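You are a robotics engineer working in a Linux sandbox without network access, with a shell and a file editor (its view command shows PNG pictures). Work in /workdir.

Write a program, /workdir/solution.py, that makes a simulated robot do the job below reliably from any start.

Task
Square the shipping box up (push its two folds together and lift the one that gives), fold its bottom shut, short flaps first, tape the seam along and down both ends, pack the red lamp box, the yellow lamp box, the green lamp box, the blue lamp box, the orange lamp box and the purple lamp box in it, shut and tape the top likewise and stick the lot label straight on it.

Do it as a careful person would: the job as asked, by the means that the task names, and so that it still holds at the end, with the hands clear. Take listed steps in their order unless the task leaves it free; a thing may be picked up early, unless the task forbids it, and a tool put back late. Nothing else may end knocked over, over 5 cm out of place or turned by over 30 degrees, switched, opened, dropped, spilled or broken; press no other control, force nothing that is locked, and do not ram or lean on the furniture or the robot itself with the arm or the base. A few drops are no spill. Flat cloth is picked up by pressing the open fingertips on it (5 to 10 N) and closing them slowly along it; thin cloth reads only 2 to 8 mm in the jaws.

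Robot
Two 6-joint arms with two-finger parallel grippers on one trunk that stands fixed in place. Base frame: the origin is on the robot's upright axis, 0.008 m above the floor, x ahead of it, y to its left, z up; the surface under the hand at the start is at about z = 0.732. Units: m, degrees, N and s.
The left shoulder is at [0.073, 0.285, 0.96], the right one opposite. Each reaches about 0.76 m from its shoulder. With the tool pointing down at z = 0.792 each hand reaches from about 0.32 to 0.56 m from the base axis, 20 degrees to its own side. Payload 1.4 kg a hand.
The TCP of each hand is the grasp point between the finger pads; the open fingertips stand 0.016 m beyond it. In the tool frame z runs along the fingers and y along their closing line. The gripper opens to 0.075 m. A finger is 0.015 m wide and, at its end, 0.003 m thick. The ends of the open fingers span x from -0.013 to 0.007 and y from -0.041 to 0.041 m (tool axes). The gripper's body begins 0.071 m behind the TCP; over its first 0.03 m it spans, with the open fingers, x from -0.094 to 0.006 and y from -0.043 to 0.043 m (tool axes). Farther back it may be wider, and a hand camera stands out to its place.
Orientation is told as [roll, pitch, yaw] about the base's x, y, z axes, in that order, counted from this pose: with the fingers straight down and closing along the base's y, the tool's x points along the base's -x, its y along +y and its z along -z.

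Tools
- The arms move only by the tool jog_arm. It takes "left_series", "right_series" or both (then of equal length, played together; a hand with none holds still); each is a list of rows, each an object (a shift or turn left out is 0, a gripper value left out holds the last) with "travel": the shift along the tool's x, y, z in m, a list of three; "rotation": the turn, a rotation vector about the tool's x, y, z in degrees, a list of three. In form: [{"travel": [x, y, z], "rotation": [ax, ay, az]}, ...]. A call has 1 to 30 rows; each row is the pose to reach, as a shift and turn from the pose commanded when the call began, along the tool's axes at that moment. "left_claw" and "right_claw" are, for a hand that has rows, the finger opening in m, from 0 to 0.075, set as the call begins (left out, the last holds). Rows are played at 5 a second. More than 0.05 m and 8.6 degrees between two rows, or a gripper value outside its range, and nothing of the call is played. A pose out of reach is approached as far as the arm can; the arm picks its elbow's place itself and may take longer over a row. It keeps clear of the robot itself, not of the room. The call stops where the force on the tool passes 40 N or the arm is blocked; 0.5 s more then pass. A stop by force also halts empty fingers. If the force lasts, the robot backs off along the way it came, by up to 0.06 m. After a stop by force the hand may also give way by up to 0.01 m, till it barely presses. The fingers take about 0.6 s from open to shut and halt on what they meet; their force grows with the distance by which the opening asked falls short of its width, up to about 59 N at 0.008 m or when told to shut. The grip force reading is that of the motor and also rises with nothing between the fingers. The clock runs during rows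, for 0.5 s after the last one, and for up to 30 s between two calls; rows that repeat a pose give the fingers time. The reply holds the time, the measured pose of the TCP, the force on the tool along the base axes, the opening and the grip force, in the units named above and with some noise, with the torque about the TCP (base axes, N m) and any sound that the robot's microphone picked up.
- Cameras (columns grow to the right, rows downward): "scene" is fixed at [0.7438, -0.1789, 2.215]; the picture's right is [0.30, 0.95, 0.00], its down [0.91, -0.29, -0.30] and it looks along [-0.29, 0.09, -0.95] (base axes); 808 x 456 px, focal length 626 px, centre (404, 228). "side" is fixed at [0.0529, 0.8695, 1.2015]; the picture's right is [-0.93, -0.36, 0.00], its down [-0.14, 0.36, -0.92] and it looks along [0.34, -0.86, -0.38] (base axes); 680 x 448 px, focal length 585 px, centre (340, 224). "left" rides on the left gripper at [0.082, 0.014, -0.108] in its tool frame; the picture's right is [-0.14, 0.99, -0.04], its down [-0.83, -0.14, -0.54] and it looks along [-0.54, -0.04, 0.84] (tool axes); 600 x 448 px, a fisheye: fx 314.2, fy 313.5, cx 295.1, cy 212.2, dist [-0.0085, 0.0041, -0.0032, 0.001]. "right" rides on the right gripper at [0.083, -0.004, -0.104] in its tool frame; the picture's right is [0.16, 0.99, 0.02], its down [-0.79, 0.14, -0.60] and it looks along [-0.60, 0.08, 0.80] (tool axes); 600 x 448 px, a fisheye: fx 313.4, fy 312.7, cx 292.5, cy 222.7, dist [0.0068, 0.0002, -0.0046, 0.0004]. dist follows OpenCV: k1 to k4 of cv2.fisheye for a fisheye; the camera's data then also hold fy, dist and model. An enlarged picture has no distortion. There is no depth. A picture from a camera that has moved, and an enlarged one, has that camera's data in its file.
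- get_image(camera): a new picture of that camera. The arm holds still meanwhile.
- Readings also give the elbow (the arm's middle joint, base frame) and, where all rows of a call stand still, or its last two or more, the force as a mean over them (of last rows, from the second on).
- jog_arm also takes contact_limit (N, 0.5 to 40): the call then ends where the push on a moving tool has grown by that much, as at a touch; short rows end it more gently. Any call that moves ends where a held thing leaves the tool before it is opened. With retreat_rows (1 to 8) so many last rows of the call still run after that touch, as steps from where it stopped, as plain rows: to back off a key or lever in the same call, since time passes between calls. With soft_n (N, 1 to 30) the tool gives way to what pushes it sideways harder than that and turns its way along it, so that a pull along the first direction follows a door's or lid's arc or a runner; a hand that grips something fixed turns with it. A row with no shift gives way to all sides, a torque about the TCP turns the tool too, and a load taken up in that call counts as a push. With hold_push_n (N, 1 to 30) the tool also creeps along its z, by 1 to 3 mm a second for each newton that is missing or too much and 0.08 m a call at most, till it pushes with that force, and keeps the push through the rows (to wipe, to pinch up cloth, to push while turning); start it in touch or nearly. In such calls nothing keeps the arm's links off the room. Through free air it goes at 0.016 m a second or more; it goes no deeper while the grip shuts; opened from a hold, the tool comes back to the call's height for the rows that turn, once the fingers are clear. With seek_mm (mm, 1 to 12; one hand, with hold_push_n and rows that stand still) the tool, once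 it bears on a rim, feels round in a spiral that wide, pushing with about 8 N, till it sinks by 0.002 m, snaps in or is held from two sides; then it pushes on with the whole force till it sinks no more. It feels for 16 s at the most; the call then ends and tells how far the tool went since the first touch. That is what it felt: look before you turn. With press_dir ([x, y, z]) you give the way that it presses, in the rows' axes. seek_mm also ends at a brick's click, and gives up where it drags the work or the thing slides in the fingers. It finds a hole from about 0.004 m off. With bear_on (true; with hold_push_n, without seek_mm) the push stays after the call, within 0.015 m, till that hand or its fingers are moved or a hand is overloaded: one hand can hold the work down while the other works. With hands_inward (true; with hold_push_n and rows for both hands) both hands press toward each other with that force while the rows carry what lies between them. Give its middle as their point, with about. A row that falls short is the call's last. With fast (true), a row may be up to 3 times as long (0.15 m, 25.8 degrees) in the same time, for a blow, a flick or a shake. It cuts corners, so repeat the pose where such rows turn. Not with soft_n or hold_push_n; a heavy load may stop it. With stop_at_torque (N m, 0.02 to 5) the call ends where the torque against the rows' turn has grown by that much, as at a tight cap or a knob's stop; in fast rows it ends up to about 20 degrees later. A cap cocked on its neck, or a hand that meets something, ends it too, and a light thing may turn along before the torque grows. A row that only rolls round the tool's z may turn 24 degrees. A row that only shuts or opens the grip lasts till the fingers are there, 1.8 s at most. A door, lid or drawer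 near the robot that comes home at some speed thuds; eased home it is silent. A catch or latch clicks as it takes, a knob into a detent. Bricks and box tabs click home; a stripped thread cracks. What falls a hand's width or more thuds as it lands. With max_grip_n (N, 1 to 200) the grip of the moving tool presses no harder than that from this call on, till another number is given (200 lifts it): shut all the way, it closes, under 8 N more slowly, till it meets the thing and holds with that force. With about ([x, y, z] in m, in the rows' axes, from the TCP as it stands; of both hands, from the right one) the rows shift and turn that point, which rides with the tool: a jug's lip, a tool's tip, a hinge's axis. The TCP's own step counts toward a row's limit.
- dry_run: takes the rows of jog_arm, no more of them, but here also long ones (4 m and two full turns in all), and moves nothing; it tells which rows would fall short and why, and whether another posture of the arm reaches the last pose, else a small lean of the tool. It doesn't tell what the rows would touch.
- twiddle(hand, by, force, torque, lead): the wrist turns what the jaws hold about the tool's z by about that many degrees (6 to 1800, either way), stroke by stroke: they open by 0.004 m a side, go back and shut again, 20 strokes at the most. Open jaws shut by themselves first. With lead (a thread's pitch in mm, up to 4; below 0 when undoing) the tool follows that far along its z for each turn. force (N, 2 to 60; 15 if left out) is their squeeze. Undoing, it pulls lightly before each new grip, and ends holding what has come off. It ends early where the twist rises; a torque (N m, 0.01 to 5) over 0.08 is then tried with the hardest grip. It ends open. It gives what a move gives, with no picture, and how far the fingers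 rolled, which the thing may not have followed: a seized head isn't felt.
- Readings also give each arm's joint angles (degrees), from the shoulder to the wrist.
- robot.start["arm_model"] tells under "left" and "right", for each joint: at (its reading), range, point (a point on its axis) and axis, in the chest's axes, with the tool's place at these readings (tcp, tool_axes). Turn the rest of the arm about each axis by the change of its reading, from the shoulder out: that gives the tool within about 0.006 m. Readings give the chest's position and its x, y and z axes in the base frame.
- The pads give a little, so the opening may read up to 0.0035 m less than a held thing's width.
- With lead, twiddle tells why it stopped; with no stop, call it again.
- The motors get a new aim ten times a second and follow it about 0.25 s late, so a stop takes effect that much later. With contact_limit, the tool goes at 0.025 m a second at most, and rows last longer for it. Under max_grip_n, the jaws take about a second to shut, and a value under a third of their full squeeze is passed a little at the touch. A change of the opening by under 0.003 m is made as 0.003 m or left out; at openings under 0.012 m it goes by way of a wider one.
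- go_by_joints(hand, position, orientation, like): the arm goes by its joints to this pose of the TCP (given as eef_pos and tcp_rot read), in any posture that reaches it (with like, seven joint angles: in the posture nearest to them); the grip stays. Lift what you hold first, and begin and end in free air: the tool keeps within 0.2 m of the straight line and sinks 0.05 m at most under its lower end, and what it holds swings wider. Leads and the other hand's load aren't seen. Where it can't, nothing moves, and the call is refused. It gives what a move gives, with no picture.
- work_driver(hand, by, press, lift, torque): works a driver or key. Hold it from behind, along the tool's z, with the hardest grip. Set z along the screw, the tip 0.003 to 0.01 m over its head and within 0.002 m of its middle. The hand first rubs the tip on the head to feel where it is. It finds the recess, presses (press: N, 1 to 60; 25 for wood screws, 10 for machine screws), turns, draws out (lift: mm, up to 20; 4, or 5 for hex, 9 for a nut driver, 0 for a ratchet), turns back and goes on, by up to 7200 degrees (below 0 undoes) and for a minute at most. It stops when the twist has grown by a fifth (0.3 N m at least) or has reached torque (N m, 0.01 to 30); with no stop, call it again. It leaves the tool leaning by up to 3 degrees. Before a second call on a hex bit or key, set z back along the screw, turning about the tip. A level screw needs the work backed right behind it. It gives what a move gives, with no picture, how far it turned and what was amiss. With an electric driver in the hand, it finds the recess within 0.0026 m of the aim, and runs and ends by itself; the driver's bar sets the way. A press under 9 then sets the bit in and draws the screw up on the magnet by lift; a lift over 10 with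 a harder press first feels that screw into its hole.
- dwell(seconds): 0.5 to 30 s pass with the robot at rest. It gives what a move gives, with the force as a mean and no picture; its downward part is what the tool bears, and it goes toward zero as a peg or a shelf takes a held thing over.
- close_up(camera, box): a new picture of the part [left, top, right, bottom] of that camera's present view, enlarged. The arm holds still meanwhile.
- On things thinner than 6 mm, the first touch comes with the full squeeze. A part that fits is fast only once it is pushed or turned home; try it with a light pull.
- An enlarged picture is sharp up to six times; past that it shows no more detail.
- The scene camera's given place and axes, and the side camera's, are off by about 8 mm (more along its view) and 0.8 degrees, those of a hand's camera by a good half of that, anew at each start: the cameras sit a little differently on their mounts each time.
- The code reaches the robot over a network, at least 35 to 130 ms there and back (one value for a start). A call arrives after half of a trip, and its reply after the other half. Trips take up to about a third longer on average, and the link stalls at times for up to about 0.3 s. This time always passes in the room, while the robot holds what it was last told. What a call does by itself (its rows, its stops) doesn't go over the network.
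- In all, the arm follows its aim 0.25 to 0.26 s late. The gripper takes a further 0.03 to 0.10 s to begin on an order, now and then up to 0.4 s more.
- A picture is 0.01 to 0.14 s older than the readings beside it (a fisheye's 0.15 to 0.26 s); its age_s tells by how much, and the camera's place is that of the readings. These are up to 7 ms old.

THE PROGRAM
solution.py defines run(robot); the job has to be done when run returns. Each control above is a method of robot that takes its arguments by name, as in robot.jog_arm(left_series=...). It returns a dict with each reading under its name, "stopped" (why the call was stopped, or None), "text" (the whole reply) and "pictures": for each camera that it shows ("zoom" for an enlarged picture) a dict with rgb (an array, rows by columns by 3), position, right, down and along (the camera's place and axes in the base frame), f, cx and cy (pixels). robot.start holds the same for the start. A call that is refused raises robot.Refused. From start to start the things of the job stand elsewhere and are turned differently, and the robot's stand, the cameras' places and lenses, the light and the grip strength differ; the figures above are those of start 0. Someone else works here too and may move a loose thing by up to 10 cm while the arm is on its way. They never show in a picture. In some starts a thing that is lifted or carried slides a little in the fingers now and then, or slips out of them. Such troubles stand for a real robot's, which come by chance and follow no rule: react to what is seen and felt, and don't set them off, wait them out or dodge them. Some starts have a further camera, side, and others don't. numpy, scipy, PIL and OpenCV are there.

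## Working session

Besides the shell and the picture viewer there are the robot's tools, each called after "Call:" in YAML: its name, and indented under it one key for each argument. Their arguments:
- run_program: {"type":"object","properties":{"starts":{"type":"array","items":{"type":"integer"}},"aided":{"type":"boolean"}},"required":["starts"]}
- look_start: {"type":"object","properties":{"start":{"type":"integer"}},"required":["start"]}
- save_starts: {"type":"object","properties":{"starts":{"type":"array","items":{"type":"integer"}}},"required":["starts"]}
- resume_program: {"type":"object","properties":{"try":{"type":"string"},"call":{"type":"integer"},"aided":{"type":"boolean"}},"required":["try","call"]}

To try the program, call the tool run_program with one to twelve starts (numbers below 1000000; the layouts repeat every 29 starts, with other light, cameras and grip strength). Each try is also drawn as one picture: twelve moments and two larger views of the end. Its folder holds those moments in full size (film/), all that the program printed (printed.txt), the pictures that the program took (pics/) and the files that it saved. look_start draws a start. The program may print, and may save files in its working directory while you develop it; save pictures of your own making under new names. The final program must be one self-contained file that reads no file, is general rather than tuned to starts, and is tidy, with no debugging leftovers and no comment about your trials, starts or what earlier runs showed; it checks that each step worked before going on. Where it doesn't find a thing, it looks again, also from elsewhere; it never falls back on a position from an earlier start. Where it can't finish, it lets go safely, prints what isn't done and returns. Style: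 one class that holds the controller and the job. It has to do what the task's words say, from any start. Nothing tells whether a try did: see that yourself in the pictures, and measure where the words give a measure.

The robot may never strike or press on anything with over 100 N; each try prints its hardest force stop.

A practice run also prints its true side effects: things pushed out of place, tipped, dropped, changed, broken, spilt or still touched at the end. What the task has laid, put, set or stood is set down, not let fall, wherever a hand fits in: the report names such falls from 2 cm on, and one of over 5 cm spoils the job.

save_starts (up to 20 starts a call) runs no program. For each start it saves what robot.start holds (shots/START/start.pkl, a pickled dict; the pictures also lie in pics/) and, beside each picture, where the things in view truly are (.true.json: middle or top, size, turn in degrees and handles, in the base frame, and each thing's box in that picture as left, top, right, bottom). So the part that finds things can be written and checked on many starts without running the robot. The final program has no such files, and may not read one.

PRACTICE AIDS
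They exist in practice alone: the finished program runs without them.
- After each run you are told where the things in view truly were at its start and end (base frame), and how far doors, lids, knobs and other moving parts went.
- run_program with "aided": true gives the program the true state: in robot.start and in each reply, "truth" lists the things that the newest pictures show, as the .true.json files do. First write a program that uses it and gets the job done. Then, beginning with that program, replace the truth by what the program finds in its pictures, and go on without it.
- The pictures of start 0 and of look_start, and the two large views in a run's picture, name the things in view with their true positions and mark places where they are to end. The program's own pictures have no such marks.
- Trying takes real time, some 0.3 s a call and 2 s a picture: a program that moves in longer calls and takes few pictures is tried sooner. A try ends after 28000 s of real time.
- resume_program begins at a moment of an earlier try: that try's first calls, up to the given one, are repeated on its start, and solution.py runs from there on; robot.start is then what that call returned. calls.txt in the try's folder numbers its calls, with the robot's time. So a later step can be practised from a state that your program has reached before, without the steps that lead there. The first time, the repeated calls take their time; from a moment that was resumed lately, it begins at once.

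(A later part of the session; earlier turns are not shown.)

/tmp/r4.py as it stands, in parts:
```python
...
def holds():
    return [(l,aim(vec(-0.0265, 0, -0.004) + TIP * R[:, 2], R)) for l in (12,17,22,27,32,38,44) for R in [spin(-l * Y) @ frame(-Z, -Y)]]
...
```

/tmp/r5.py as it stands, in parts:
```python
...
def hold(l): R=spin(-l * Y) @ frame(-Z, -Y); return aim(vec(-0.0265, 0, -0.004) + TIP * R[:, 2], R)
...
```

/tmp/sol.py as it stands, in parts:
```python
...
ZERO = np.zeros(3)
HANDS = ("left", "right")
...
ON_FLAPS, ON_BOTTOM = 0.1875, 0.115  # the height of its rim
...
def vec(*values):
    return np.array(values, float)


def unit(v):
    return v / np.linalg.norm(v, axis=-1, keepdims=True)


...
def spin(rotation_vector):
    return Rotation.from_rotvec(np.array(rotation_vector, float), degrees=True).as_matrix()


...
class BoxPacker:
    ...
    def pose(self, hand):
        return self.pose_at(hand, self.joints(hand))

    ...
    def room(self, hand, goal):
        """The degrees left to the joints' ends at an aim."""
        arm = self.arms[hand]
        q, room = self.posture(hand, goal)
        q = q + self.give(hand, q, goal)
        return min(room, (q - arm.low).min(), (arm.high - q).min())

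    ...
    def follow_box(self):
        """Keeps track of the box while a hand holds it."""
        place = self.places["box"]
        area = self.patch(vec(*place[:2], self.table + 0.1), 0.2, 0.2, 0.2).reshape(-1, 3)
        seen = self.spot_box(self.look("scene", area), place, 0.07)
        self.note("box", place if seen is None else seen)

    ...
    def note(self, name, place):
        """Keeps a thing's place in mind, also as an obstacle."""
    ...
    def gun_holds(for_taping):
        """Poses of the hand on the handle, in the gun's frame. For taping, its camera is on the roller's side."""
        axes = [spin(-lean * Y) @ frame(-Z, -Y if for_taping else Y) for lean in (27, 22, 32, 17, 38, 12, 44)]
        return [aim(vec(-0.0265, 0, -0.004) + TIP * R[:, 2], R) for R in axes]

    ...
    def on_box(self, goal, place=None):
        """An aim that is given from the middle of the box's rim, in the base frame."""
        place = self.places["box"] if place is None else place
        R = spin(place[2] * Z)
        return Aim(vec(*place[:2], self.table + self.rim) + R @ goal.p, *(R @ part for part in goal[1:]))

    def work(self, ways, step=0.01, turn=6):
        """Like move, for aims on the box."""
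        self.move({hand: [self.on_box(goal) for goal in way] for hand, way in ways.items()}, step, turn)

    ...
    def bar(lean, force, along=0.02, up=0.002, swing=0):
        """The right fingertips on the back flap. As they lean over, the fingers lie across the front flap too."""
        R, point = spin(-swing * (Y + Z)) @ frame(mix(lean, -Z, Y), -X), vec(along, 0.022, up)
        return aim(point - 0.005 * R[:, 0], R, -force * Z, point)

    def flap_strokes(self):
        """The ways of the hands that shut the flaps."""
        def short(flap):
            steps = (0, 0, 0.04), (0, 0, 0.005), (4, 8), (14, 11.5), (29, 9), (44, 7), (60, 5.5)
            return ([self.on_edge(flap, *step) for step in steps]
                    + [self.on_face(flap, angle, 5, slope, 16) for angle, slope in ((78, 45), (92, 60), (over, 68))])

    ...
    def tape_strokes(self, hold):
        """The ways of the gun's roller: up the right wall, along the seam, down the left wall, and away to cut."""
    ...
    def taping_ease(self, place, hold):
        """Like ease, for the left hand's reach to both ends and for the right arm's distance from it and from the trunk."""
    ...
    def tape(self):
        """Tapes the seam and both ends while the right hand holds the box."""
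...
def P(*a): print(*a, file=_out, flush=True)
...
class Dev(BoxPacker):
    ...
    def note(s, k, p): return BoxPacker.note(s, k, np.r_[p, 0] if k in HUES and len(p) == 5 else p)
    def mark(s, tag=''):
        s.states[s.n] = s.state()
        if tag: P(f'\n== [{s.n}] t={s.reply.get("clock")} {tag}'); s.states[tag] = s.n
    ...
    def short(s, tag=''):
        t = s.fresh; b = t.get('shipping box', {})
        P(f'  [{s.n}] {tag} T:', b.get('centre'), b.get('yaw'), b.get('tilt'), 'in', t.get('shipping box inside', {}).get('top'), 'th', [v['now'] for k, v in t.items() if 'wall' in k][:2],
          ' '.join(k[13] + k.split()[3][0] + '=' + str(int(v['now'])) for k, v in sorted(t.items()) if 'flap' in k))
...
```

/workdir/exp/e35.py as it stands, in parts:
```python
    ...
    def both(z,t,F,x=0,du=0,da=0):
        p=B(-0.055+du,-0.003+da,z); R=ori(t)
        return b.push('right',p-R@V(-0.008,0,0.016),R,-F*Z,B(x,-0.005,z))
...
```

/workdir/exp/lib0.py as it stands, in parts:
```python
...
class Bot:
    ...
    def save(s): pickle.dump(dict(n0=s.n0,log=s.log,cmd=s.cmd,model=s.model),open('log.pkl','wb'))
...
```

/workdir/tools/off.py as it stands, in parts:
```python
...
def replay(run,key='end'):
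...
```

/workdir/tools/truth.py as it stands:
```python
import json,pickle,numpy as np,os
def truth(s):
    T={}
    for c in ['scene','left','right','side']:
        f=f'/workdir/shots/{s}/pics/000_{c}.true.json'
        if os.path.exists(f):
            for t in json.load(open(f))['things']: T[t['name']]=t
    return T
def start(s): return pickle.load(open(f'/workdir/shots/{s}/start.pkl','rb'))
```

```bash
cd /workdir && ./py -c "
from PIL import Image
im=Image.open('runs/110_start4/film.png'); print(im.size); w,h=im.size
im.crop((0,int(h*0.55),w,h)).save('view/a.png')"
```

```text
(1280, 1000)
```

View /workdir/view/a.png

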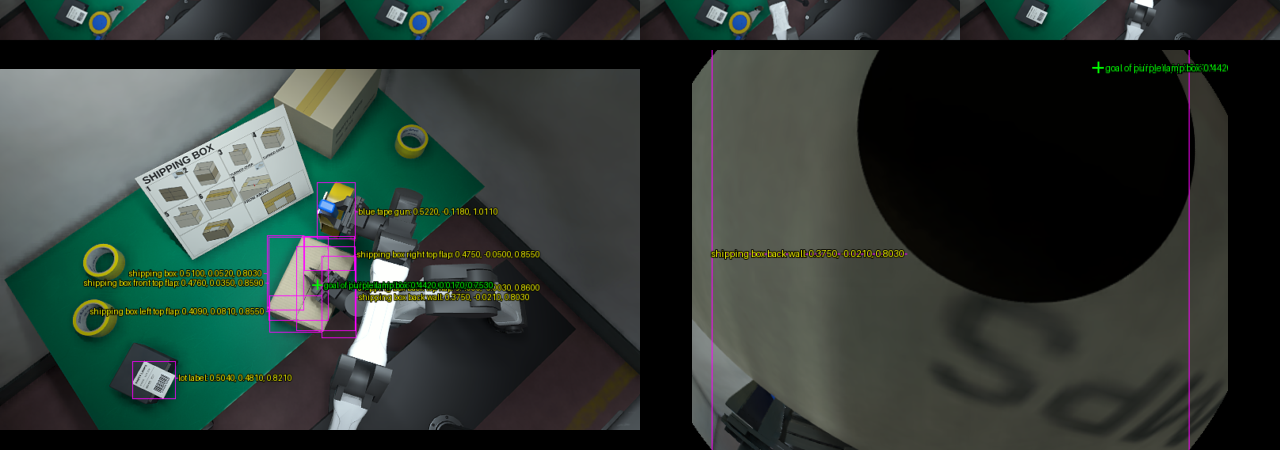

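```bash
cd /workdir && cat /tmp/c8.py; cat tools/off.py | head -120
```

```text
from off import *
b,_=replay('104_start2',188)
for a in b.arms.values(): a.offsets=a.offsets*0; a.shift=ZERO
def B(h,g): return b.balls(h,b.command(h,g),.02,False)
for rim in (ON_FLAPS,ON_BOTTOM):
  b.rim=rim
  for pl in ((.41,.05,-72),(.44,.05,-72),(.47,.05,-72),(.44,.02,-72),(.44,.08,-72),(.44,.05,-80),(.44,.05,-64)):
    pl=vec(*pl,90); ob=lambda g:b.on_box(g,pl); s=''
    for k in (5,3,1,0,2):
        hold=b.gun_holds(True)[k]; st=b.tape_strokes(hold); H=B('right',ob(st.hold[0]))
        s+=' | r%3d g%3d%3d'%(min(b.room('left',ob(g)) for g in (*st.up[1:],*st.press,st.down[-1])),1000*min(ball_gap(B('left',ob(g)),H) for g in (st.start[1],*st.up[1:])),1000*ball_gap(B('left',ob(st.press[0])),H))
        if k==1: G=[B('right',ob(g)) for g in st.give_way]; t=' gw room %d arm %d %d body %d'%(min(b.room('right',ob(g)) for g in st.give_way),1000*min(ball_gap(B('left',ob(st.press[0])),g) for g in G),1000*min(ball_gap(B('left',ob(g)),G[-1]) for g in st.along),1000*min(block_gap(g[8:],b.obstacles['robot'][0]) for g in G))
    print(rim,pl[:3],s,t)
"""offline access: from off import *; b,views=replay(run[,key])"""
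import sys,os,glob,types; sys.path[:0]=['/workdir/tools']; import build,dev
os.makedirs('/tmp/dry',exist_ok=True); os.chdir('/tmp/dry')
_src=build.source()+open('/workdir/tools/harness.py').read(); open('/tmp/sol.py','w').write(_src); exec(compile(_src,'/tmp/sol.py','exec'))
def replay(run,key='end'):
    d,n,st=dev.getstate(run,key); b=Dev(SimpleNamespace(start={}),pickle.loads(zlib.decompress(st)))
    if not hasattr(b,"card"): b.card=dict.fromkeys(b.lenses,b.colours["card"])
    V=_unpack(pickle.load(open(d+'/log.pkl','rb'))['views'])
    F=sorted([f for f in glob.glob(d+'/pics/*.png') if '/000_' not in f],key=lambda f:int(f.split('/')[-1].split('_')[0]))[-len(V):]
    for v,f in zip(V,F):
        v.watched=getattr(v,'watched',v.camera); v.rgb=cv2.imread(f)[...,::-1].copy()
        if not hasattr(v,'postures'): c=Dev(SimpleNamespace(start={}),pickle.loads(zlib.decompress(dev.getstate(run,v.n)[2]))); v.postures=[(h,c.joints(h),.075) for h in HANDS]
    return b,V
def draw(b,v,solids,im=None,col=(0,0,255)):
    im=v.rgb[...,::-1].copy() if im is None else im; _,w,n=b.outline(v,solids,3)
    for p in b.project(v,w@np.vstack(solids)): cv2.circle(im,tuple(np.round(p).astype(int).tolist()),1,col,-1)
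    return im
def mont(ims,cols,size=None):
    size=size or ims[0].shape[1::-1]; ims=[cv2.resize(i if i.ndim==3 else cv2.cvtColor(np.uint8(127+127*i),cv2.COLOR_GRAY2BGR),size,interpolation=cv2.INTER_AREA) for i in ims]; ims+=[ims[0]*0]*(-len(ims)%cols)
    cv2.imwrite('/workdir/view/a.png',np.vstack([np.hstack(ims[i:i+cols]) for i in range(0,len(ims),cols)]))
import truth as T
def shot(n):
    """a packer on a saved start whose looks give the start pictures"""
    import dry2
    b=Dev(dry2.Fake(T.start(n))); b.truth=T.truth(n); b.table=min(t['foot_top_z'][0] for t in b.truth.values() if 'foot_top_z' in t)
    return b
def calibrated(run):
    b,V=replay(run); f=f'/tmp/cal_{run}.pkl'
    if not os.path.exists(f): b.flat,m=b.adjust(V[3:],b.flat); pickle.dump(b.state(),open(f,'wb'))
    b=Dev(SimpleNamespace(start={}),pickle.loads(zlib.decompress(pickle.load(open(f,'rb'))))); return b,V
def scene(n):
    """a surveyed packer for a saved start, on the kinematic stand-in"""
    b=shot(n); v=b.look('scene'); b.learn_card_colour(v); f=f'/workdir/shots/{n}/scene.pkl'; t=b.truth
    if not os.path.exists(f):
        i=t['shipping box inside']; pl={'carton':vec(*(vec(*i['top'])+.049*mix(i['yaw']+90,X,Y))[:2],i['yaw'])}; A=[];B=[]
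        def pair(p,q,z): 
            if p is not None and np.linalg.norm(p[:2]-q[:2])<.045: A.append(b.project(v,vec(*p[:2],z))); B.append(vec(*q[:2],z))
        pair(b.spot_carton(v,pl['carton'],.06),pl['carton'],b.table+.01)
        l=t['lot label']; pl['label']=vec(*l['centre'][:2],l['yaw'],.075); pair(b.spot_label(v,pl['label'],.06),pl['label'],b.table+.075)
        for k in HUES:
            l=t.get(k+' lamp box') or T.truth((n+29)%58).get(k+' lamp box') if n<11 or n>28 else t.get(k+' lamp box')
            if l: pl[k]=vec(*l['centre'][:2],l['yaw'],*l['size'][1:]); pair(b.spot_lamp(k,v,pl[k],.05),pl[k],b.table+pl[k][4])
        def r(x): b.camera_errors['scene']=x*(.008,.008,.015,.6,.6,.6); return np.r_[(b.project(v,np.array(B))-A).ravel(),x]
        r(least_squares(r,np.zeros(6),loss='soft_l1').x)
        g=b.spot_gun(v,vec(.46,.33,0),.28)
        if n==12: g=replay('076_start12')[0].places['gun']
        if n==23: c,V=calibrated('075_start23'); g=c.spot_gun(V[1],vec(.46,.33,0),.28)
        if g is None: sh=lambda p:b.gun_faces(*b.lying_gun(p)); g=b.search(v,b.hue_likeness(v,'blue'),sh,vec(.46,.33,0),.28,np.arange(-90,90,3))[0]
        pl['gun']=g; pickle.dump((b.camera_errors['scene'],pl),open(f,'wb'))
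    b.camera_errors['scene'],pl=pickle.load(open(f,'rb'))
    for k,p in pl.items(): b.note(k,p)
    b.map_table([v]); b.top_view=b.sample(v.rgb,b.project(v,b.patch(vec(.5,0,b.table),.4,.75,.0038)))[::-1,::-1,::-1].copy()
    for h in HANDS: b.stand_back(h)
    return b
def plot(b,blocks,col=(0,0,255),im=None):
    im=b.top_view if im is None else im
    for k in blocks: c=corners(k); cv2.polylines(im,[cv2.convexHull(np.int32(np.c_[.75-c[:,1],.9-c[:,0]]/.0038))],True,col)
    return im
def label(im,t): cv2.putText(im,str(t),(3,im.shape[0]-5),0,.42,(255,255,255)); return im
def pretend(b):
    """stand-in that finds things where it believes them to be, and logs the worst room and gap of all moves"""
    b.locate=lambda name,hand,*a,**k:b.places[name]; b.things_moved=lambda:False; b.expect=b.follow_box=b.peek=b.mark=lambda *a,**k:None; b.seat=lambda *a:np.zeros(6); b.roller_miss=lambda:ZERO; b.aligned_strokes=lambda:b.tape_strokes(b.arms['left'].load.hold); b.unroll=lambda w:b.work(w,.006) or 5; b.look=lambda *a:None; b.log=[]; mv=b.move; fo=b.fold; b.short=b.peek; b.fold=lambda *a:fo(*a) or True
    def move(ways,*a,**k):
        rows=b.between(ways,.02,8); mv(ways,*a,**k); f=[f for f in traceback.extract_stack() if f.filename=='/tmp/sol.py' and f.name not in('move_both','work','fold','unroll','roll_on_wall')][-1]; who=(__import__('re').findall(r'strokes(\.\w+)',f.line)+[f.name])[0]
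        Q={h:np.array([b.posture(h,g)[0] for g in rows[h]]) for h in ways}
        for h in ways:
            room=min(b.room(h,g) for g in rows[h]); B=b.balls(h,Q[h])[:,2:]
            gaps={n:min(block_gap(B,x).min() for x in bl) for n,bl in b.obstacles.items() if n not in('carton','box','table')}
            gaps['clutter']=b.gap(B,list(b.obstacles)).min(); o=OTHER[h]; C=[b.command(h,g) for g in rows[h]]
            gaps['arm']=min(ball_gap(b.balls(h,q,None,False),b.balls(o,b.command(o,rows[o][i]) if o in ways else b.arms[o].commanded,None,False)) for i,q in enumerate(C))-.02
            gaps['load']=min(ball_gap(b.balls(h,q),b.balls(o,Q[o][i] if o in ways else b.posture(o,b.arms[o].goal)[0])) for i,q in enumerate(Q[h]))
            gaps['table']=block_gap(B,b.obstacles['table'][0]).min()+.012
            n=min(gaps,key=gaps.get); b.log.append((who,h,room,n,gaps[n]))
    b.move=move; b.opening=lambda h:getattr(b,'W',0.021); return b
def issues(b,skip=()):
    o={}
    for who,h,room,n,g in b.log:
        if room<0: k=f'{who}/{h[0]}/room'; o[k]=min(o.get(k,0),round(room))
        if g<.004 and (who,n) not in skip: k=f'{who}/{h[0]}/{n}'; o[k]=min(o.get(k,9),round(g*1000))
    return ' '.join(f'{k}:{v}' for k,v in o.items())
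def squared(n,fresh=False):
    """a stand-in packer after the squaring"""
    import dry2
    f=f'/workdir/shots/{n}/squared.pkl'; b=pretend(scene(n))
    if fresh or not os.path.exists(f):
        b.crack_open=lambda p:1; b.spot_carton=lambda v,g,r:g; b.home=b.places['gun']; b.shift_gun(b.parking_place()); b.square_up(); pickle.dump((b.places,b.home),open(f,'wb'))
    pl,b.home=pickle.load(open(f,'rb'))
    for k,p in pl.items(): b.note(k,p)
    b.log=[]; return b
unpack=_unpack
```

```bash
cd /workdir
cat > /tmp/c14.py <<'E'
from off import *
b,_=replay('110_start4',467)
for a in b.arms.values(): a.offsets=a.offsets*0; a.shift=ZERO
H=b.gun_holds(True); L=(27,22,32,17,38,12,44)
for rim in (ON_FLAPS,ON_BOTTOM):
  b.rim=rim
  for x in (.43,.47):
    print('rim',rim,'x',x,' y=',*['%7.2f'%y for y in np.arange(-.01,.14,.02)])
    for yaw in (-60,-66,-72,-78,-84,-90):
      s=''
      for y in np.arange(-.01,.14,.02):
        e=[b.taping_ease(vec(x,y,yaw,90),h) for h in H]; s+=' %4.1f/%d'%(max(max(e),-9),L[np.argmax(e)])
      print('              ',yaw,s)
E
./py /tmp/c14.py 2>&1 | grep -v Depr
```

```text
rim 0.1875 x 0.43  y=   -0.01    0.01    0.03    0.05    0.07    0.09    0.11    0.13
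               -60  -9.0/12 -9.0/12 -9.0/12 -9.0/12  0.2/12  0.8/12  1.0/17  1.0/22
               -66  -9.0/12 -9.0/12 -9.0/12  0.3/12  1.0/17  1.0/22  1.0/22  1.0/22
               -72  -9.0/12 -0.6/12  0.2/17  0.8/22  0.6/22  0.6/17  0.5/17  0.6/38
               -78  -1.4/12 -0.5/17  0.2/22  0.0/22 -0.0/17  0.0/38 -0.0/38  0.4/44
               -84  -0.4/22 -0.4/22 -0.6/22 -0.7/17 -0.6/38 -0.7/38 -0.3/44 -0.3/44
               -90  -1.0/27 -1.2/27 -1.2/17 -1.3/38 -1.4/38 -1.1/44 -1.1/44 -1.0/44
rim 0.1875 x 0.47  y=   -0.01    0.01    0.03    0.05    0.07    0.09    0.11    0.13
               -60  -9.0/12 -9.0/12 -9.0/12 -9.0/12 -9.0/12  0.9/12  1.0/17  1.0/22
               -66  -9.0/12 -9.0/12 -9.0/12  0.5/12  0.7/12  1.0/17  1.0/22  1.0/27
               -72  -9.0/12 -9.0/12 -0.2/12  0.7/17  1.0/22  1.0/17  0.9/17  1.0/32
               -78  -1.0/12 -0.2/17  0.1/17  0.5/22  0.5/17  0.4/32  0.4/32  0.7/38
               -84  -0.8/17  0.2/22 -0.0/22 -0.2/22 -0.2/32 -0.0/38 -0.0/38  0.1/38
               -90  -0.5/22 -0.7/27 -0.9/17 -0.9/32 -0.7/38 -0.7/38 -0.1/44  0.0/44
rim 0.115 x 0.43  y=   -0.01    0.01    0.03    0.05    0.07    0.09    0.11    0.13
               -60  -9.0/12 -9.0/12 -7.3/12 -0.1/22  0.2/32  0.6/38  0.7/38  1.0/44
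               -66  -9.0/12 -1.7/17 -0.0/27  0.4/32  0.8/38  0.9/44  0.9/44  0.9/44
               -72  -1.7/22 -0.7/27  0.3/32  0.4/38  0.4/44  0.4/44  0.3/44  0.4/44
               -78  -0.6/32 -0.0/38 -0.1/44 -0.2/44 -0.2/44 -0.2/44 -0.2/44 -0.1/44
               -84  -0.7/38 -0.6/44 -0.7/44 -0.8/44 -0.8/44 -0.8/44 -0.8/44 -0.7/44
               -90  -1.1/44 -1.3/44 -1.4/44 -1.5/44 -1.5/44 -1.6/44 -1.6/44 -1.5/44
rim 0.115 x 0.47  y=   -0.01    0.01    0.03    0.05    0.07    0.09    0.11    0.13
               -60  -9.0/12 -9.0/12 -9.0/12 -0.2/17  0.0/22  0.3/32  0.6/32  1.0/38
               -66  -9.0/12 -2.0/12 -0.3/22  0.5/27  0.8/32  0.9/32  1.0/32  1.0/32
               -72  -2.1/17 -1.0/22  0.2/27  0.9/32  0.9/38  0.9/44  1.0/44  1.0/44
               -78  -1.7/22  0.0/32  0.2/32  0.3/38  0.4/44  0.4/44  0.4/44  0.6/44
               -84  -0.5/32 -0.2/38 -0.3/38 -0.1/44 -0.1/44 -0.1/44  0.0/44  0.1/44
               -90  -0.8/38 -1.0/38 -0.7/44 -0.7/44 -0.7/44 -0.7/44 -0.6/44 -0.5/44
```

```bash
cd /workdir && cat > /tmp/c15.py <<'E'
from off import *
b,_=replay('110_start4',467)
for a in b.arms.values(): a.offsets=a.offsets*0; a.shift=ZERO
for rim in (ON_FLAPS,ON_BOTTOM):
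  b.rim=rim; s=b.flap_strokes()
  G={'Rs':('right',s.short['right'][1:]),'Rw':('right',s.both[1:]),'Rh':('right',s.hold[1:]+s.bar),'Ls':('left',s.short['left'][1:]),'Lb':('left',s.back[1:]+s.back_down),'Lf':('left',s.front[1:])}
  for x in (.42,.46):
    print('rim',rim,'x',x,' y=',*['%7.2f'%y for y in np.arange(-.01,.14,.02)])
    for yaw in (-60,-66,-72,-78,-84):
      t=''
      for y in np.arange(-.01,.14,.02):
        e={k:min(b.room(h,b.on_box(g,vec(x,y,yaw,90))) for g in w) for k,(h,w) in G.items()}; k=min(e,key=e.get); t+=' %4d/%s'%(e[k],k)
      print('              ',yaw,t)
E
./py /tmp/c15.py 2>&1 | grep -v Depr
```

```text
rim 0.1875 x 0.42  y=   -0.01    0.01    0.03    0.05    0.07    0.09    0.11    0.13
               -60     2/Ls   11/Ls   15/Ls    8/Rs  -14/Rs  -21/Rs  -28/Rs  -36/Rs
               -66     6/Ls   13/Ls   17/Rs    4/Rs  -16/Rs  -23/Rs  -30/Rs  -37/Rs
               -72    10/Ls   14/Rw   12/Rw    0/Rs  -17/Rs  -24/Rs  -31/Rs  -39/Rs
               -78    10/Rw    8/Rw    6/Rw  -12/Rs  -19/Rs  -26/Rs  -33/Rs  -40/Rs
               -84     4/Rw    0/Lf   -3/Lf  -13/Rs  -20/Rs  -27/Rs  -34/Rs  -42/Rs
rim 0.1875 x 0.46  y=   -0.01    0.01    0.03    0.05    0.07    0.09    0.11    0.13
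               -60   -23/Ls  -17/Ls  -14/Rs  -20/Rs  -27/Rs  -33/Rs  -40/Rs  -47/Rs
               -66   -21/Ls  -15/Ls  -15/Rs  -22/Rs  -28/Rs  -35/Rs  -42/Rs  -49/Rs
               -72   -20/Ls  -14/Ls  -17/Rs  -23/Rs  -29/Rs  -36/Rs  -43/Rs  -50/Rs
               -78   -18/Ls  -12/Ls  -18/Rs  -24/Rs  -31/Rs  -38/Rs  -45/Rs  -52/Rs
               -84   -17/Ls  -13/Rs  -20/Rs  -26/Rs  -32/Rs  -39/Rs  -46/Rs  -53/Rs
rim 0.115 x 0.42  y=   -0.01    0.01    0.03    0.05    0.07    0.09    0.11    0.13
               -60    13/Rh   15/Rh   12/Lb   10/Lb    7/Lb    1/Rs  -17/Rs  -25/Rs
               -66    14/Rh   15/Lb   13/Lb   10/Lb    8/Lb   -6/Rs  -19/Rs  -26/Rs
               -72    16/Rh   14/Rw   12/Rw   10/Rw    9/Rw  -13/Rs  -20/Rs  -28/Rs
               -78    10/Rw    8/Rw    6/Rw    4/Rw    3/Rw  -14/Rs  -21/Rs  -29/Rs
               -84     4/Rw    2/Rw    0/Rw   -1/Rw   -2/Rw  -16/Rs  -23/Rs  -31/Rs
rim 0.115 x 0.46  y=   -0.01    0.01    0.03    0.05    0.07    0.09    0.11    0.13
               -60    -4/Ls   14/Ls   18/Rs    4/Rs  -16/Rs  -22/Rs  -30/Rs  -37/Rs
               -66     2/Ls   17/Ls   16/Rs    0/Rs  -17/Rs  -24/Rs  -31/Rs  -38/Rs
               -72     7/Ls   17/Rw   13/Rs  -11/Rs  -18/Rs  -25/Rs  -32/Rs  -40/Rs
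               -78    11/Ls   11/Rw    9/Rw  -13/Rs  -20/Rs  -27/Rs  -34/Rs  -41/Rs
               -84     7/Rw    4/Lf    0/Lf  -14/Rs  -21/Rs  -28/Rs  -35/Rs  -43/Rs
```

```bash
cd /workdir && cat src/40_survey.py
```

```text
    # ------------------------------------------------------------------ finding the things

    def learn_card_colour(self, view):
        pixels = self.project(view, self.patch(vec(0.48, 0, self.table), 0.26, 0.36))
        rgb = self.sample(self.smooth(view), pixels)[self.sample(self.unhidden(view), pixels) > 0.5]
        tint = self.tint(rgb)
        warm = (tint[:, 0] > tint[:, 2] + 0.02) & (tint[:, 1] > tint[:, 2] + 0.015) & (tint[:, 2] > 0.2)
        self.card = dict.fromkeys(self.lenses, np.median(rgb[warm & (rgb[:, 0] > 0.6 * np.percentile(rgb[:, 0], 90))], 0))

    def spot_carton(self, view, guess, reach):
        """The place of the lying carton. A guess with a fourth number is of one that has been opened by that angle."""
        def shape(place):
            return [corners(block) for block in self.lying_carton(*place)]
        flat = len(guess) == 3
        likeness = self.likeness(view, self.card[view.camera], 0.028, 0.4) if flat else self.shaded_card(view)
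        place, score = self.search(view, likeness, shape, guess, reach, guess[2] + np.arange(-51, 52, 3))
        place, met = self.fit([view], [likeness], self.flat_faces if flat else shape, place, (0.02, 0.02, 5, 20)[:len(guess)])
        return place if score > 0.4 and met > 0.5 else None

    def spot_box(self, view, guess, reach):
        """The place of the standing box, whose flaps may lean a little more or less than thought."""
        def shape(numbers):
            return [corners(block) for block in self.standing_box(numbers[:4], numbers[4:])]
        likeness, guess, spreads = self.shaded_card(view), np.r_[guess, self.flaps], (0.01, 0.01, 4, 2, 2, 2, 2, 2)
        place, met = self.fit([view], [likeness], shape, guess, spreads)
        if met < 0.7:
            start, _ = self.search(view, likeness, shape, guess, reach, guess[2] + np.arange(-48, 49, 4))
            place, met = max((place, met), self.fit([view], [likeness], shape, start, spreads), key=lambda fit: fit[1])
        P("   box", place.round(3), round(met, 2))
        return place[:4] if met > 0.5 else None

    def spot_gun(self, view, guess, reach):
        def shape(place):
            return self.gun_faces(*self.lying_gun(place))
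        likeness = self.only_hue(view, "blue")
        place, score = self.search(view, likeness, shape, guess, reach, np.arange(-180, 180, 6))
        place, met = self.fit([view], [likeness], shape, place, (0.01, 0.01, 10), (8, 4))
        return place if score > 0.5 and met > 0.5 else None

    def spot_label(self, view, guess, reach):
        def shape(place):
            return [corners(self.label_block(place))]
        likeness = self.paper(view, self.label_block(guess).centre)
        place, score = self.search(view, likeness, shape, guess, reach, np.arange(-180, 0, 6))
        place, met = self.fit([view], [likeness], shape, place, (0.01, 0.01, 10, 0.001), (8, 4))
        return place if score > 0.5 and met > 0.55 else None

    def spot_lamp(self, name, view, guess, reach):
        """The place of a lamp box by its upper face, which glare may make pale."""
        def top(place):
            return [corners(self.lamp_block(place))[slice(4) if place[5] else slice(1, 8, 2)]]
        size = min(150, np.ptp(self.project(view, top(vec(*guess[:5], 0))[0]), axis=0).mean())
        kernel, light = np.ones((2 * int(size / 12) + 1,) * 2), self.smooth(view).max(-1)
        for palest in (0.33, 0.2):
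            likeness = self.hue_likeness(view, name, palest)
            place, score = self.search(view, cv2.morphologyEx(likeness, cv2.MORPH_CLOSE, kernel), top, guess, reach,
                                       np.arange(0, 90 + guess[5], 10), LAMP_SIDE if guess[5] else LAMP_HEIGHT)
            middle = self.project(view, self.patch(top(place)[0].mean(0), 0.015, 0.015, 0.002))
            lit = np.clip(20 * (light / (1 + np.percentile(self.sample(light, middle), 35)) - 0.8), -1, likeness)
            place, met = self.fit([view], [cv2.morphologyEx(np.float32(lit), cv2.MORPH_CLOSE, kernel)], top, place,
                                  (0.01, 0.01, 20, 0.001, 0.0003, 0), (int(size / 8) + 3, 4))
            if score > 0.55 and met > 0.55:
                return place
        return None

    def looks(self, hand, area, near):
        """Views of an area: as things stand, with the arm out of the way, and from its hand."""
        if near:
            yield self.look(hand)
        yield self.look("scene", area)
        self.stand_back(hand, area)
        yield self.look("scene", area)
        for middle in area[[12, 6, 8, 18, 16]]:
            for q in self.viewpoints(hand, middle + (area - area.mean(0)) / 4, 2, 0.35):
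                self.travel(hand, self.pose_at(hand, q))
                yield self.look(hand)

    def locate(self, name, hand, guess=None, reach=0.13, near=False):
        """Finds a thing that lies within reach of where it was last seen, or of a guess."""
        spot, size = {"carton": (self.spot_carton, 0.2), "box": (self.spot_box, 0.12), "gun": (self.spot_gun, 0.08),
                      "label": (self.spot_label, 0.04)}.get(name, (partial(self.spot_lamp, name), 0.02))
        guess = self.places[name] if guess is None else guess
        area = self.patch(vec(*guess[:2], self.table + 0.05), reach + size, reach + size, (reach + size) / 2)
        for view in self.looks(hand, area.reshape(-1, 3), near):
            place = spot(view, guess, reach)
            if place is not None:
                return self.note(name, place)
        raise RuntimeError(f"the {title(name)} isn't to be seen")

    def follow_box(self):
        """Keeps track of the box while a hand holds it."""
        place = self.places["box"]
        area = self.patch(vec(*place[:2], self.table + 0.1), 0.2, 0.2, 0.2).reshape(-1, 3)
        seen = self.spot_box(self.look("scene", area), place, 0.07)
        self.note("box", place if seen is None else seen)

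    def approach(self, name, aims_at, claw=0, near=False):
        """Brings hands to the aims for a thing's place, and looks again till the thing is still in that place."""
        for _ in range(5):
            goals = aims_at(self.places[name])
            for hand, goal in goals.items():
                self.travel(hand, goal, claw)
            new = aims_at(self.locate(name, hand, near=near))
            if all(alike(goals[hand], new[hand]) for hand in goals):
                for hand in goals:
                    if not alike(self.pose(hand), new[hand]):
                        self.travel(hand, new[hand], claw)
                return self.places[name]
        raise RuntimeError(f"the {title(name)} doesn't stay in its place")

    def things_moved(self):
        """Looks over the lamp boxes that stand on the table, and tells whether one has been moved."""
        view, moved = self.look("scene", self.patch(vec(0.48, -0.3, self.table), 0.25, 0.35, 0.05).reshape(-1, 3)), False
        for name in HUES.keys() & self.obstacles.keys():
            place = self.spot_lamp(name, view, self.places[name], 0.12)
            if place is not None and np.linalg.norm((place - self.places[name])[:2]) > 0.012:
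                moved = True
                self.note(name, place)
        return moved

    def note(self, name, place):
        """Keeps a thing's place in mind, also as an obstacle."""
        self.places[name] = place
        if name == "carton":
            self.obstacles[name] = self.lying_carton(*place)
        elif name == "box":
            self.obstacles[name] = self.standing_box(place)
        elif name == "gun":
            self.obstacles[name] = self.gun_blocks(*self.lying_gun(place))
        elif name == "label":
            self.obstacles[name] = [self.label_block(place)]
            if place[3] < ON_BOTTOM - 0.02:
                self.obstacles["feeder"] = [self.feeder_block(place)]
        else:
            self.obstacles[name] = [self.lamp_block(place)]
        return place

    def map_table(self, views):
        """Maps the table's top and what stands on it besides the things of the job."""
        def distances(mask):
            return MAP_CELL * cv2.distanceTransform(np.uint8(~mask), cv2.DIST_L2, 5)

        def wide_parts(mask, *size):
            return cv2.morphologyEx(np.uint8(mask), cv2.MORPH_OPEN, np.ones(size)) > 0

        grid = self.patch(vec(*(MAP_CORNER + (0.6, 1)), self.table), 0.6, 1, MAP_CELL)
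        bare, covered = np.zeros((2,) + grid.shape[:2], bool)
        for view in views:
            pixels = self.project(view, grid)
            hue, saturation, value, table = self.hues(view)
            things = self.outline(view, [corners(block._replace(half=block.half + 0.015))
                                         for name in (*self.places, "feeder") for block in self.obstacles[name]])[0]
            seen = self.unhidden(view)
            bare |= self.sample(seen * (np.abs(hue - table) < 12) * (saturation > 0.35) * (value > 0.06), pixels) > 0.5
            covered |= self.sample(seen * (1 - things), pixels) > 0.5
        rim = cv2.convexHull(np.int32(np.argwhere(wide_parts(bare & (grid[..., 0] > 0.2), 5, 5))[:, ::-1]))
        top = cv2.fillConvexPoly(np.zeros(bare.shape, np.uint8), rim, 1) > 0
        low = wide_parts(top & covered & ~bare, 3, 3)
        tall = wide_parts(low | (~top & (grid[..., 0] > 0.7)), 11, 45)
        self.inland, self.clutter = distances(~top), [(distances(low), FEEDER[2]), (distances(tall), 0.27)]
        R = spin(-wrap(cv2.minAreaRect(rim)[2], 90) * Z)
        wall = (grid[top] @ R[:, 1]).min() - 0.04
        self.obstacles["room"] = [Block((wall - 0.5) * R[:, 1] + Z, R, vec(2, 0.5, 1))]
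        self.obstacles["table"] = [Block(vec(0.8, 0, self.table - 0.5), np.eye(3), vec(0.6, 1, 0.5))]

    def survey(self):
        """Finds everything that the job needs."""
        for hand in HANDS:
            self.stand_back(hand)
        self.learn_card_colour(self.look("scene"))
        self.calibrate()
        self.home = self.locate("gun", "left", vec(0.46, 0.33, 0), 0.26)
        self.locate("label", "left", vec(0.46, 0.48, 0, FEEDER[2]), 0.24)
        for name in HUES:
            self.locate(name, "right", vec(0.5, -0.34, 0, LAMP_SIDE, LAMP_HEIGHT, 0), 0.3)
        self.map_table([self.look("scene")])
        for hand in HANDS:
            self.feel_table(hand)
```

```bash
cd /workdir && cat tools/harness.py tools/go.py tools/dev.py; cat tools/sum.sh; ls dev | tail -5
```

```text
# ======================================================================= dev harness
import pickle, base64, zlib, traceback, time
np.set_printoptions(precision=4, suppress=True, linewidth=190)
_out = open('out.txt', 'w')
def P(*a): print(*a, file=_out, flush=True)
def _pack(o):
    if isinstance(o, Aim): return ('__Aim', tuple(o))
    if isinstance(o, Block): return ('__Block', tuple(o))
    if isinstance(o, SimpleNamespace): return ('__NS', _pack(vars(o)))
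    if isinstance(o, dict): return {k: _pack(v) for k, v in o.items()}
    if isinstance(o, (list, tuple)): return type(o)(_pack(v) for v in o)
    return o
def _unpack(o):
    if isinstance(o, tuple) and len(o) == 2 and isinstance(o[0], str) and o[0].startswith('__'):
        return Aim(*o[1]) if o[0] == '__Aim' else Block(*o[1]) if o[0] == '__Block' else SimpleNamespace(**_unpack(o[1]))
    if isinstance(o, dict): return {k: _unpack(v) for k, v in o.items()}
    if isinstance(o, (list, tuple)): return type(o)(_unpack(v) for v in o)
    return o
class Halt(BaseException): pass
class Dev(BoxPacker):
    def __init__(s, robot, state=None):
        s.views = []; s.states = {}; s.truth = {t['name']: t for t in robot.start.get('truth', [])}; s.fresh = {}; s.n = 0
        if state: s.__dict__.update(_unpack(state)); s.robot = robot
        else: BoxPacker.__init__(s, robot)
        for k in HUES:
            if k in s.places and len(s.places[k]) == 5: s.places[k] = np.r_[s.places[k], 0]
        for l in s.lenses.values():
            if 'shape' in l: l['rgb'] = np.zeros(l['shape'], np.uint8)
    def state(s):
        d = {k: v for k, v in vars(s).items() if k not in ('robot', 'views', 'states') and not callable(v)}
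        d['reply'] = {k: v for k, v in s.reply.items() if k not in ('pictures', 'truth')}
        d['lenses'] = {c: dict({k: v for k, v in l.items() if k != 'rgb'}, shape=l['rgb'].shape) for c, l in s.lenses.items()}
        return zlib.compress(pickle.dumps(_pack(d)))
    def note(s, k, p): return BoxPacker.note(s, k, np.r_[p, 0] if k in HUES and len(p) == 5 else p)
    def mark(s, tag=''):
        s.states[s.n] = s.state()
        if tag: P(f'\n== [{s.n}] t={s.reply.get("clock")} {tag}'); s.states[tag] = s.n
    def call(s, tool, **k):
        s.n += 1
        try: r = BoxPacker.call(s, tool, **k)
        except s.robot.Refused as e: P(f'[{s.n}] REFUSED', tool, str(e)[:150]); raise
        if 'truth' in r: s.fresh = {t['name']: t for t in r['truth']}; s.truth.update(s.fresh)
        for l in r['text'].split('\n'):
            if any(w in l for w in ('stopped', 'out of reach', 'leant')) or ('heard' in l and l.strip('heard: rip,')): P(f'[{s.n}] !!', l[:170])
        return r
    def look(s, *a, **k):
        v = BoxPacker.look(s, *a, **k); v.n = s.n
        s.views.append(_pack(SimpleNamespace(**{k: x for k, x in vars(v).items() if k != 'rgb'}, truth=s.fresh))); s.mark()
        return v
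    def command(s, hand, goal):
        q = BoxPacker.command(s, hand, goal); r = s.room(hand, goal)
        if r < getattr(s, 'worst', (0,))[0]: s.worst = (round(r, 1), hand, s.posture(hand, goal)[0].round())
        return q
    def move(s, *a, **k):
        s.worst = (0,); BoxPacker.move(s, *a, **k); s.mark()
        if s.worst[0] < -2: P(f'[{s.n}] reach', *s.worst)
    def travel(s, *a, **k):
        s.worst = (0,); BoxPacker.travel(s, *a, **k); s.mark()
        if s.worst[0] < -2: P(f'[{s.n}] reach (travel)', *s.worst)
    def unroll(s, ways):
        n = len(s.heard); r = BoxPacker.unroll(s, ways); p = s.pose('left')
        x = (p.p + p.R @ s.arms['left'].load.point - s.on_box(aim(ZERO, DOWN)).p) @ spin(s.places['box'][2] * Z)
        print(' %d%s' % (round(x[2] * 1000), ''.join(h[0].upper() for h in s.heard[n:])), end='', file=_out); return r
    def short(s, tag=''):
        t = s.fresh; b = t.get('shipping box', {})
        P(f'  [{s.n}] {tag} T:', b.get('centre'), b.get('yaw'), b.get('tilt'), 'in', t.get('shipping box inside', {}).get('top'), 'th', [v['now'] for k, v in t.items() if 'wall' in k][:2],
          ' '.join(k[13] + k.split()[3][0] + '=' + str(int(v['now'])) for k, v in sorted(t.items()) if 'flap' in k))
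    def peek(s, tag='', at=None, size=0.16, camera='side'):
        at = vec(0.44, 0.03, 0.85) if at is None else at
        s.look(camera if camera in s.lenses else 'scene', corners(Block(at, np.eye(3), np.full(3, size)))); s.short(tag)
    def dump(s): pickle.dump(dict(views=s.views, states=s.states), open('log.pkl', 'wb'))
def run(robot):
    s = Dev(robot, STATE and pickle.loads(zlib.decompress(base64.b64decode(STATE))))
    try: main(s)
    except BaseException: P('ABORT', traceback.format_exc()[-900:])
    s.mark('end'); s.dump()
def _peek_ends(s):
    if not PEEK_ENDS: return
    for h in HANDS:
        pts = np.array([s.on_box(aim(vec(-SIDE[h] * .114, a, z), DOWN)).p for a in (-.05, .05) for z in (-.09, 0)])
        for q in s.viewpoints(h, pts - .035 * Z, 1, .22, -.8 * SIDE[h] * mix(s.places['box'][2], X, Y)):
            s.travel(h, s.pose_at(h, q), OPEN); s.look(h, pts); P('ENDPIC', s.n)
        s.stand_back(h)
Dev.peek_ends = _peek_ends; PEEK_ENDS = False
"""go.py UNTIL [run key]: dev build that does the job's steps up to UNTIL"""
import sys; import dev
st=None
if len(sys.argv)>2: d,n,st=dev.getstate(*sys.argv[2:4]); print(d,n)
open('/workdir/solution.py','w').write(dev.text('d4',st)+f'\nUNTIL={sys.argv[1]}\n')
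"""dev.py script [runprefix call|tag]: builds solution.py = src + harness + dev/script.py"""
import sys,glob,pickle,base64,os; sys.path[:0]=['/workdir/tools']; import build
def text(script,state=None):
    return build.source()+open('/workdir/tools/harness.py').read()+f'STATE={state and base64.b64encode(state)!r}\n'+(open('/workdir/tools/logs.py').read() if os.path.exists('/workdir/tools/logs.py') else '')+open(f'/workdir/dev/{script}.py').read()
def getstate(run,key):
    d=glob.glob(f'/workdir/runs/{run}')+glob.glob(f'/workdir/runs/{run}*'); S=pickle.load(open(d[0]+'/log.pkl','rb'))['states']; n=int(key) if str(key).isdigit() else S[key]
    return d[0],n,S[n]
if __name__=='__main__':
    st=None
    if len(sys.argv)>2: d,n,st=getstate(*sys.argv[2:4]); print(d,n)
    open('/workdir/solution.py','w').write(text(sys.argv[1],st))
#!/bin/bash
# sum.sh [run prefix]: one line per start: last step done and the reason for the abort
cd /workdir; p=${1:-$(ls runs | tail -1 | cut -c1-3)}
for r in runs/$p*; do echo "${r#runs/} $(grep '^== ' $r/out.txt | tail -2 | tr '\n' ' ') stops:$(grep -c '!!.*\(stopped\|out of reach\)' $r/out.txt) $(grep -o ', in [a-z_]*$' $r/out.txt | cut -c6- | tr '\n' '>') $(grep '^[A-Za-z]*Error' $r/out.txt | cut -c1-150)"; done
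d41.py
d42.py
d5.py
d7.py
d9.py
```

```bash
cd /workdir && cat dev/d4.py; cat > /tmp/c16.py <<'E'
from off import *
b,_=replay('110_start4',467)
for a in b.arms.values(): a.offsets=a.offsets*0; a.shift=ZERO
H=b.gun_holds(True); L=(27,22,32,17,38,12,44)
for rim in (ON_FLAPS,ON_BOTTOM):
  b.rim=rim
  for pl in [(x,y,w) for x in (.43,.47) for y,w in ((.05,-72),(.08,-68),(.1,-66),(.12,-64))]:
      pl=vec(*pl,90); e=[b.taping_ease(pl,h) for h in H]; s=b.tape_strokes(H[np.argmax(e)]); t=''
      for k in 'across start up onto along over down off cut'.split(): t+=' %s %d'%(k,min(b.room('left',b.on_box(g,pl)) for g in getattr(s,k)))
      for k in 'hold give_way hold_end'.split(): t+=' R%s %d'%(k,min(b.room('right',b.on_box(g,pl)) for g in getattr(s,k)))
      print(rim,pl[:3],'%.1f/%d'%(max(e),L[np.argmax(e)]),t)
E
./py /tmp/c16.py 2>&1 | grep -v Depr
```

```text
def main(s):
    if s.rim is None: s.rim=ON_FLAPS; s.flaps=0,0,0,0
    if not hasattr(s,'home'): s.home=vec(.579,.2336,25.2)
    s.done=getattr(s,'done',0)
    for i,(what,step) in list(enumerate(s.steps()))[s.done:UNTIL]:
        t=time.process_time(); step(); s.done=i+1; s.mark(f's{i+1}'); P('   done:',what,'cpu',round(time.process_time()-t))
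0.1875 [  0.43   0.05 -72.  ] 0.8/22  across 29 start 9 up 15 onto 2 along 30 over 21 down 13 off 13 cut 26 Rhold 33 Rgive_way 14 Rhold_end 44
0.1875 [  0.43   0.08 -68.  ] 1.0/22  across 28 start 18 up 17 onto 12 along 29 over 20 down 12 off 12 cut 24 Rhold 36 Rgive_way 18 Rhold_end 44
0.1875 [  0.43   0.1  -66.  ] 1.0/27  across 33 start 15 up 10 onto 4 along 29 over 23 down 15 off 16 cut 28 Rhold 37 Rgive_way 19 Rhold_end 44
0.1875 [  0.43   0.12 -64.  ] 1.0/27  across 34 start 21 up 12 onto 12 along 29 over 23 down 15 off 16 cut 28 Rhold 38 Rgive_way 21 Rhold_end 44
0.1875 [  0.47   0.05 -72.  ] 0.7/17  across 27 start 8 up 14 onto 6 along 29 over 21 down 14 off 14 cut 26 Rhold 37 Rgive_way 20 Rhold_end 44
0.1875 [  0.47   0.08 -68.  ] 1.0/17  across 26 start 16 up 17 onto 14 along 27 over 19 down 12 off 12 cut 24 Rhold 40 Rgive_way 20 Rhold_end 42
0.1875 [  0.47   0.1  -66.  ] 1.0/22  across 29 start 10 up 15 onto 3 along 32 over 22 down 15 off 15 cut 28 Rhold 41 Rgive_way 21 Rhold_end 35
0.1875 [  0.47   0.12 -64.  ] 1.0/22  across 31 start 17 up 21 onto 11 along 32 over 22 down 14 off 15 cut 27 Rhold 42 Rgive_way 22 Rhold_end 27
0.115 [  0.43   0.05 -72.  ] 0.4/38  across 37 start 17 up 13 onto 13 along 32 over 17 down 10 off 11 cut 25 Rhold 31 Rgive_way 15 Rhold_end 44
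0.115 [  0.43   0.08 -68.  ] 0.8/44  across 37 start 16 up 7 onto 9 along 28 over 21 down 14 off 14 cut 29 Rhold 32 Rgive_way 18 Rhold_end 44
0.115 [  0.43   0.1  -66.  ] 0.9/44  across 37 start 23 up 10 onto 14 along 29 over 21 down 14 off 15 cut 29 Rhold 34 Rgive_way 20 Rhold_end 44
0.115 [  0.43   0.12 -64.  ] 1.0/38  across 42 start 34 up 18 onto 24 along 30 over 16 down 9 off 9 cut 23 Rhold 36 Rgive_way 22 Rhold_end 44
0.115 [  0.47   0.05 -72.  ] 0.9/32  across 33 start 10 up 17 onto 9 along 33 over 17 down 11 off 12 cut 25 Rhold 33 Rgive_way 21 Rhold_end 44
0.115 [  0.47   0.08 -68.  ] 1.0/32  across 38 start 19 up 22 onto 18 along 30 over 15 down 9 off 9 cut 22 Rhold 35 Rgive_way 24 Rhold_end 43
0.115 [  0.47   0.1  -66.  ] 1.0/38  across 36 start 15 up 15 onto 11 along 34 over 19 down 13 off 13 cut 28 Rhold 36 Rgive_way 25 Rhold_end 44
0.115 [  0.47   0.12 -64.  ] 1.0/38  across 40 start 21 up 17 onto 17 along 34 over 19 down 13 off 13 cut 27 Rhold 38 Rgive_way 27 Rhold_end 40
```

```bash
cd /workdir && cat > dev/d43.py <<'E'
def main(s):
    st=s.flap_strokes(); holds={'left':st.front[-1],'right':st.hold[-1]}; end=vec(.46,.10,-66,90)
    def slips(): return [(1000*(s.pose(h).p-s.on_box(holds[h]).p)@spin(s.places['box'][2]*Z)).round() for h in HANDS]
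    P(slips())
    for _ in range(7):
        start=s.places['box']; way=(end-start)*(1,1,1,0); far=max(np.linalg.norm(way[:2])/.025,abs(way[2])/6)
        if far<.4: break
        step=way/max(1,far); pull=3*unit(vec(*way[:2],0))@spin(start[2]*Z)
        s.note('box',start+step)
        s.work({h:[g._replace(force=g.force+pull)] for h,g in holds.items()},.006)
        s.note('box',start+.7*step); s.follow_box(); s.short(); P(slips())
    s.work({h:[g] for h,g in holds.items()},.006); s.follow_box(); s.short(); P(slips())
    s.work({"right": st.bar}, 0.015)
    s.work({"left": st.off_front, "right": [s.bar(80, 17)] * 3}, 0.015)
    s.done=15; s.mark('s15')
    s.tape(); s.done=16; s.mark('s16')
E
./py tools/dev.py d43 110_start4 465
```

```text
/workdir/runs/110_start4 465
```

Call:
resume_program:
  try: "110_start4"
  call: 465
  aided: true

```text
start 4: the program ran to its end; ended at 963 s after 37 calls; force stops 0; side effects: small carton front top is still touched; sc gun is still touched; small carton back top is still touched; picture: runs/111_start4/film.png
truly, at the start (base frame, m): red lamp box middle [0.634, -0.303, 0.788], turned 45.0 degrees; shipping box inside top [0.464, 0.133, 0.824], turned -106.0 degrees; yellow lamp box middle [0.554, -0.217, 0.788], turned 139.0 degrees; green lamp box middle [0.428, -0.367, 0.788], turned 16.0 degrees; blue lamp box middle [0.517, -0.28, 0.788], turned -49.0 degrees; orange lamp box middle [0.439, -0.18, 0.788], turned 75.0 degrees; purple lamp box middle [0.609, -0.391, 0.788], turned -122.0 degrees; lot label middle [0.504, 0.481, 0.821], turned -62.0 degrees; shipping box back bottom flap middle [0.38, 0.001, 0.757], turned to 0.0 degrees (shut 90.0, open 0.0); shipping box right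 bottom flap middle [0.374, -0.034, 0.75], turned to -0.0 degrees (shut 90.0, open 0.0); shipping box front bottom flap middle [0.421, 0.145, 0.747], turned to 0.0 degrees (shut 90.0, open 0.0); shipping box back wall middle [0.47, -0.025, 0.757], turned to 178.0 degrees (shut 90.0, open 0.0); shipping box left bottom flap middle [0.434, 0.178, 0.754], turned to 0.0 degrees (shut 90.0, open 0.0); shipping box right wall middle [0.46, -0.059, 0.75], turned to 2.0 degrees (shut 90.0, open 0.0); shipping box left wall middle [0.521, 0.153, 0.754], turned to 2.0 degrees (shut 90.0, open 0.0); shipping box back top flap middle [0.56, -0.051, 0.757], turned to 0.0 degrees (shut 90.0, open 0.0)
truly, at the end (base frame, m): shipping box middle [0.51, 0.052, 0.803], turned -63.0 degrees; red lamp box middle [0.449, 0.091, 0.795], turned 24.0 degrees; shipping box inside top [0.442, 0.017, 0.753], turned -63.0 degrees; yellow lamp box middle [0.513, -0.022, 0.795], turned -64.0 degrees; green lamp box middle [0.482, 0.038, 0.791], turned 118.0 degrees; blue lamp box middle [0.395, 0.066, 0.795], turned -64.0 degrees; orange lamp box middle [0.459, -0.049, 0.795], turned -64.0 degrees; purple lamp box middle [0.425, 0.01, 0.791], turned -153.0 degrees; lot label middle [0.504, 0.481, 0.821], turned -62.0 degrees; shipping box front top flap middle [0.476, 0.035, 0.859], turned to 90.3 degrees (shut 90.0, open 0.0); shipping box back top flap middle [0.409, -0.003, 0.86], turned to 88.2 degrees (shut 90.0, open 0.0); shipping box right top flap middle [0.476, -0.05, 0.855], turned to 90.0 degrees (shut 90.0, open 0.0); blue tape gun middle [0.522, -0.119, 1.012], turned -60.0 degrees; shipping box left top flap middle [0.409, 0.082, 0.855], turned to 90.0 degrees (shut 90.0, open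 0.0); shipping box back wall middle [0.375, -0.021, 0.803], turned to 91.2 degrees (shut 90.0, open 0.0); shipping box right wall middle [0.494, -0.084, 0.803], turned to 88.8 degrees (shut 90.0, open 0.0)
truly, parts that move: shipping box back bottom flap turns from 90 (shut) to 0 (open) degrees: 0 at the start, -10.9 to 90.3 on the way, 90.1 at the end; shipping box right bottom flap turns from 90 (shut) to 0 (open) degrees: -0 at the start, -0.1 to 112.3 on the way, 89.7 at the end; shipping box front bottom flap turns from 90 (shut) to 0 (open) degrees: 0 at the start, -4.3 to 90.3 on the way, 90 at the end; shipping box back wall turns from 90 (shut) to 0 (open) degrees: 178 at the start, 45 to 178 on the way, 91.2 at the end; shipping box left bottom flap turns from 90 (shut) to 0 (open) degrees: 0 at the start, 0 to 113.9 on the way, 89.7 at the end; shipping box right wall turns from 90 (shut) to 0 (open) degrees: 2 at the start, 2 to 135 on the way, 88.8 at the end; shipping box left wall turns from 90 (shut) to 0 (open) degrees: 2 at the start, 2 to 135 on the way, 88.8 at the end; shipping box back top flap turns from 90 (shut) to 0 (open) degrees: 0 at the start, -2.5 to 90.3 on the way, 88.2 at the end
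```

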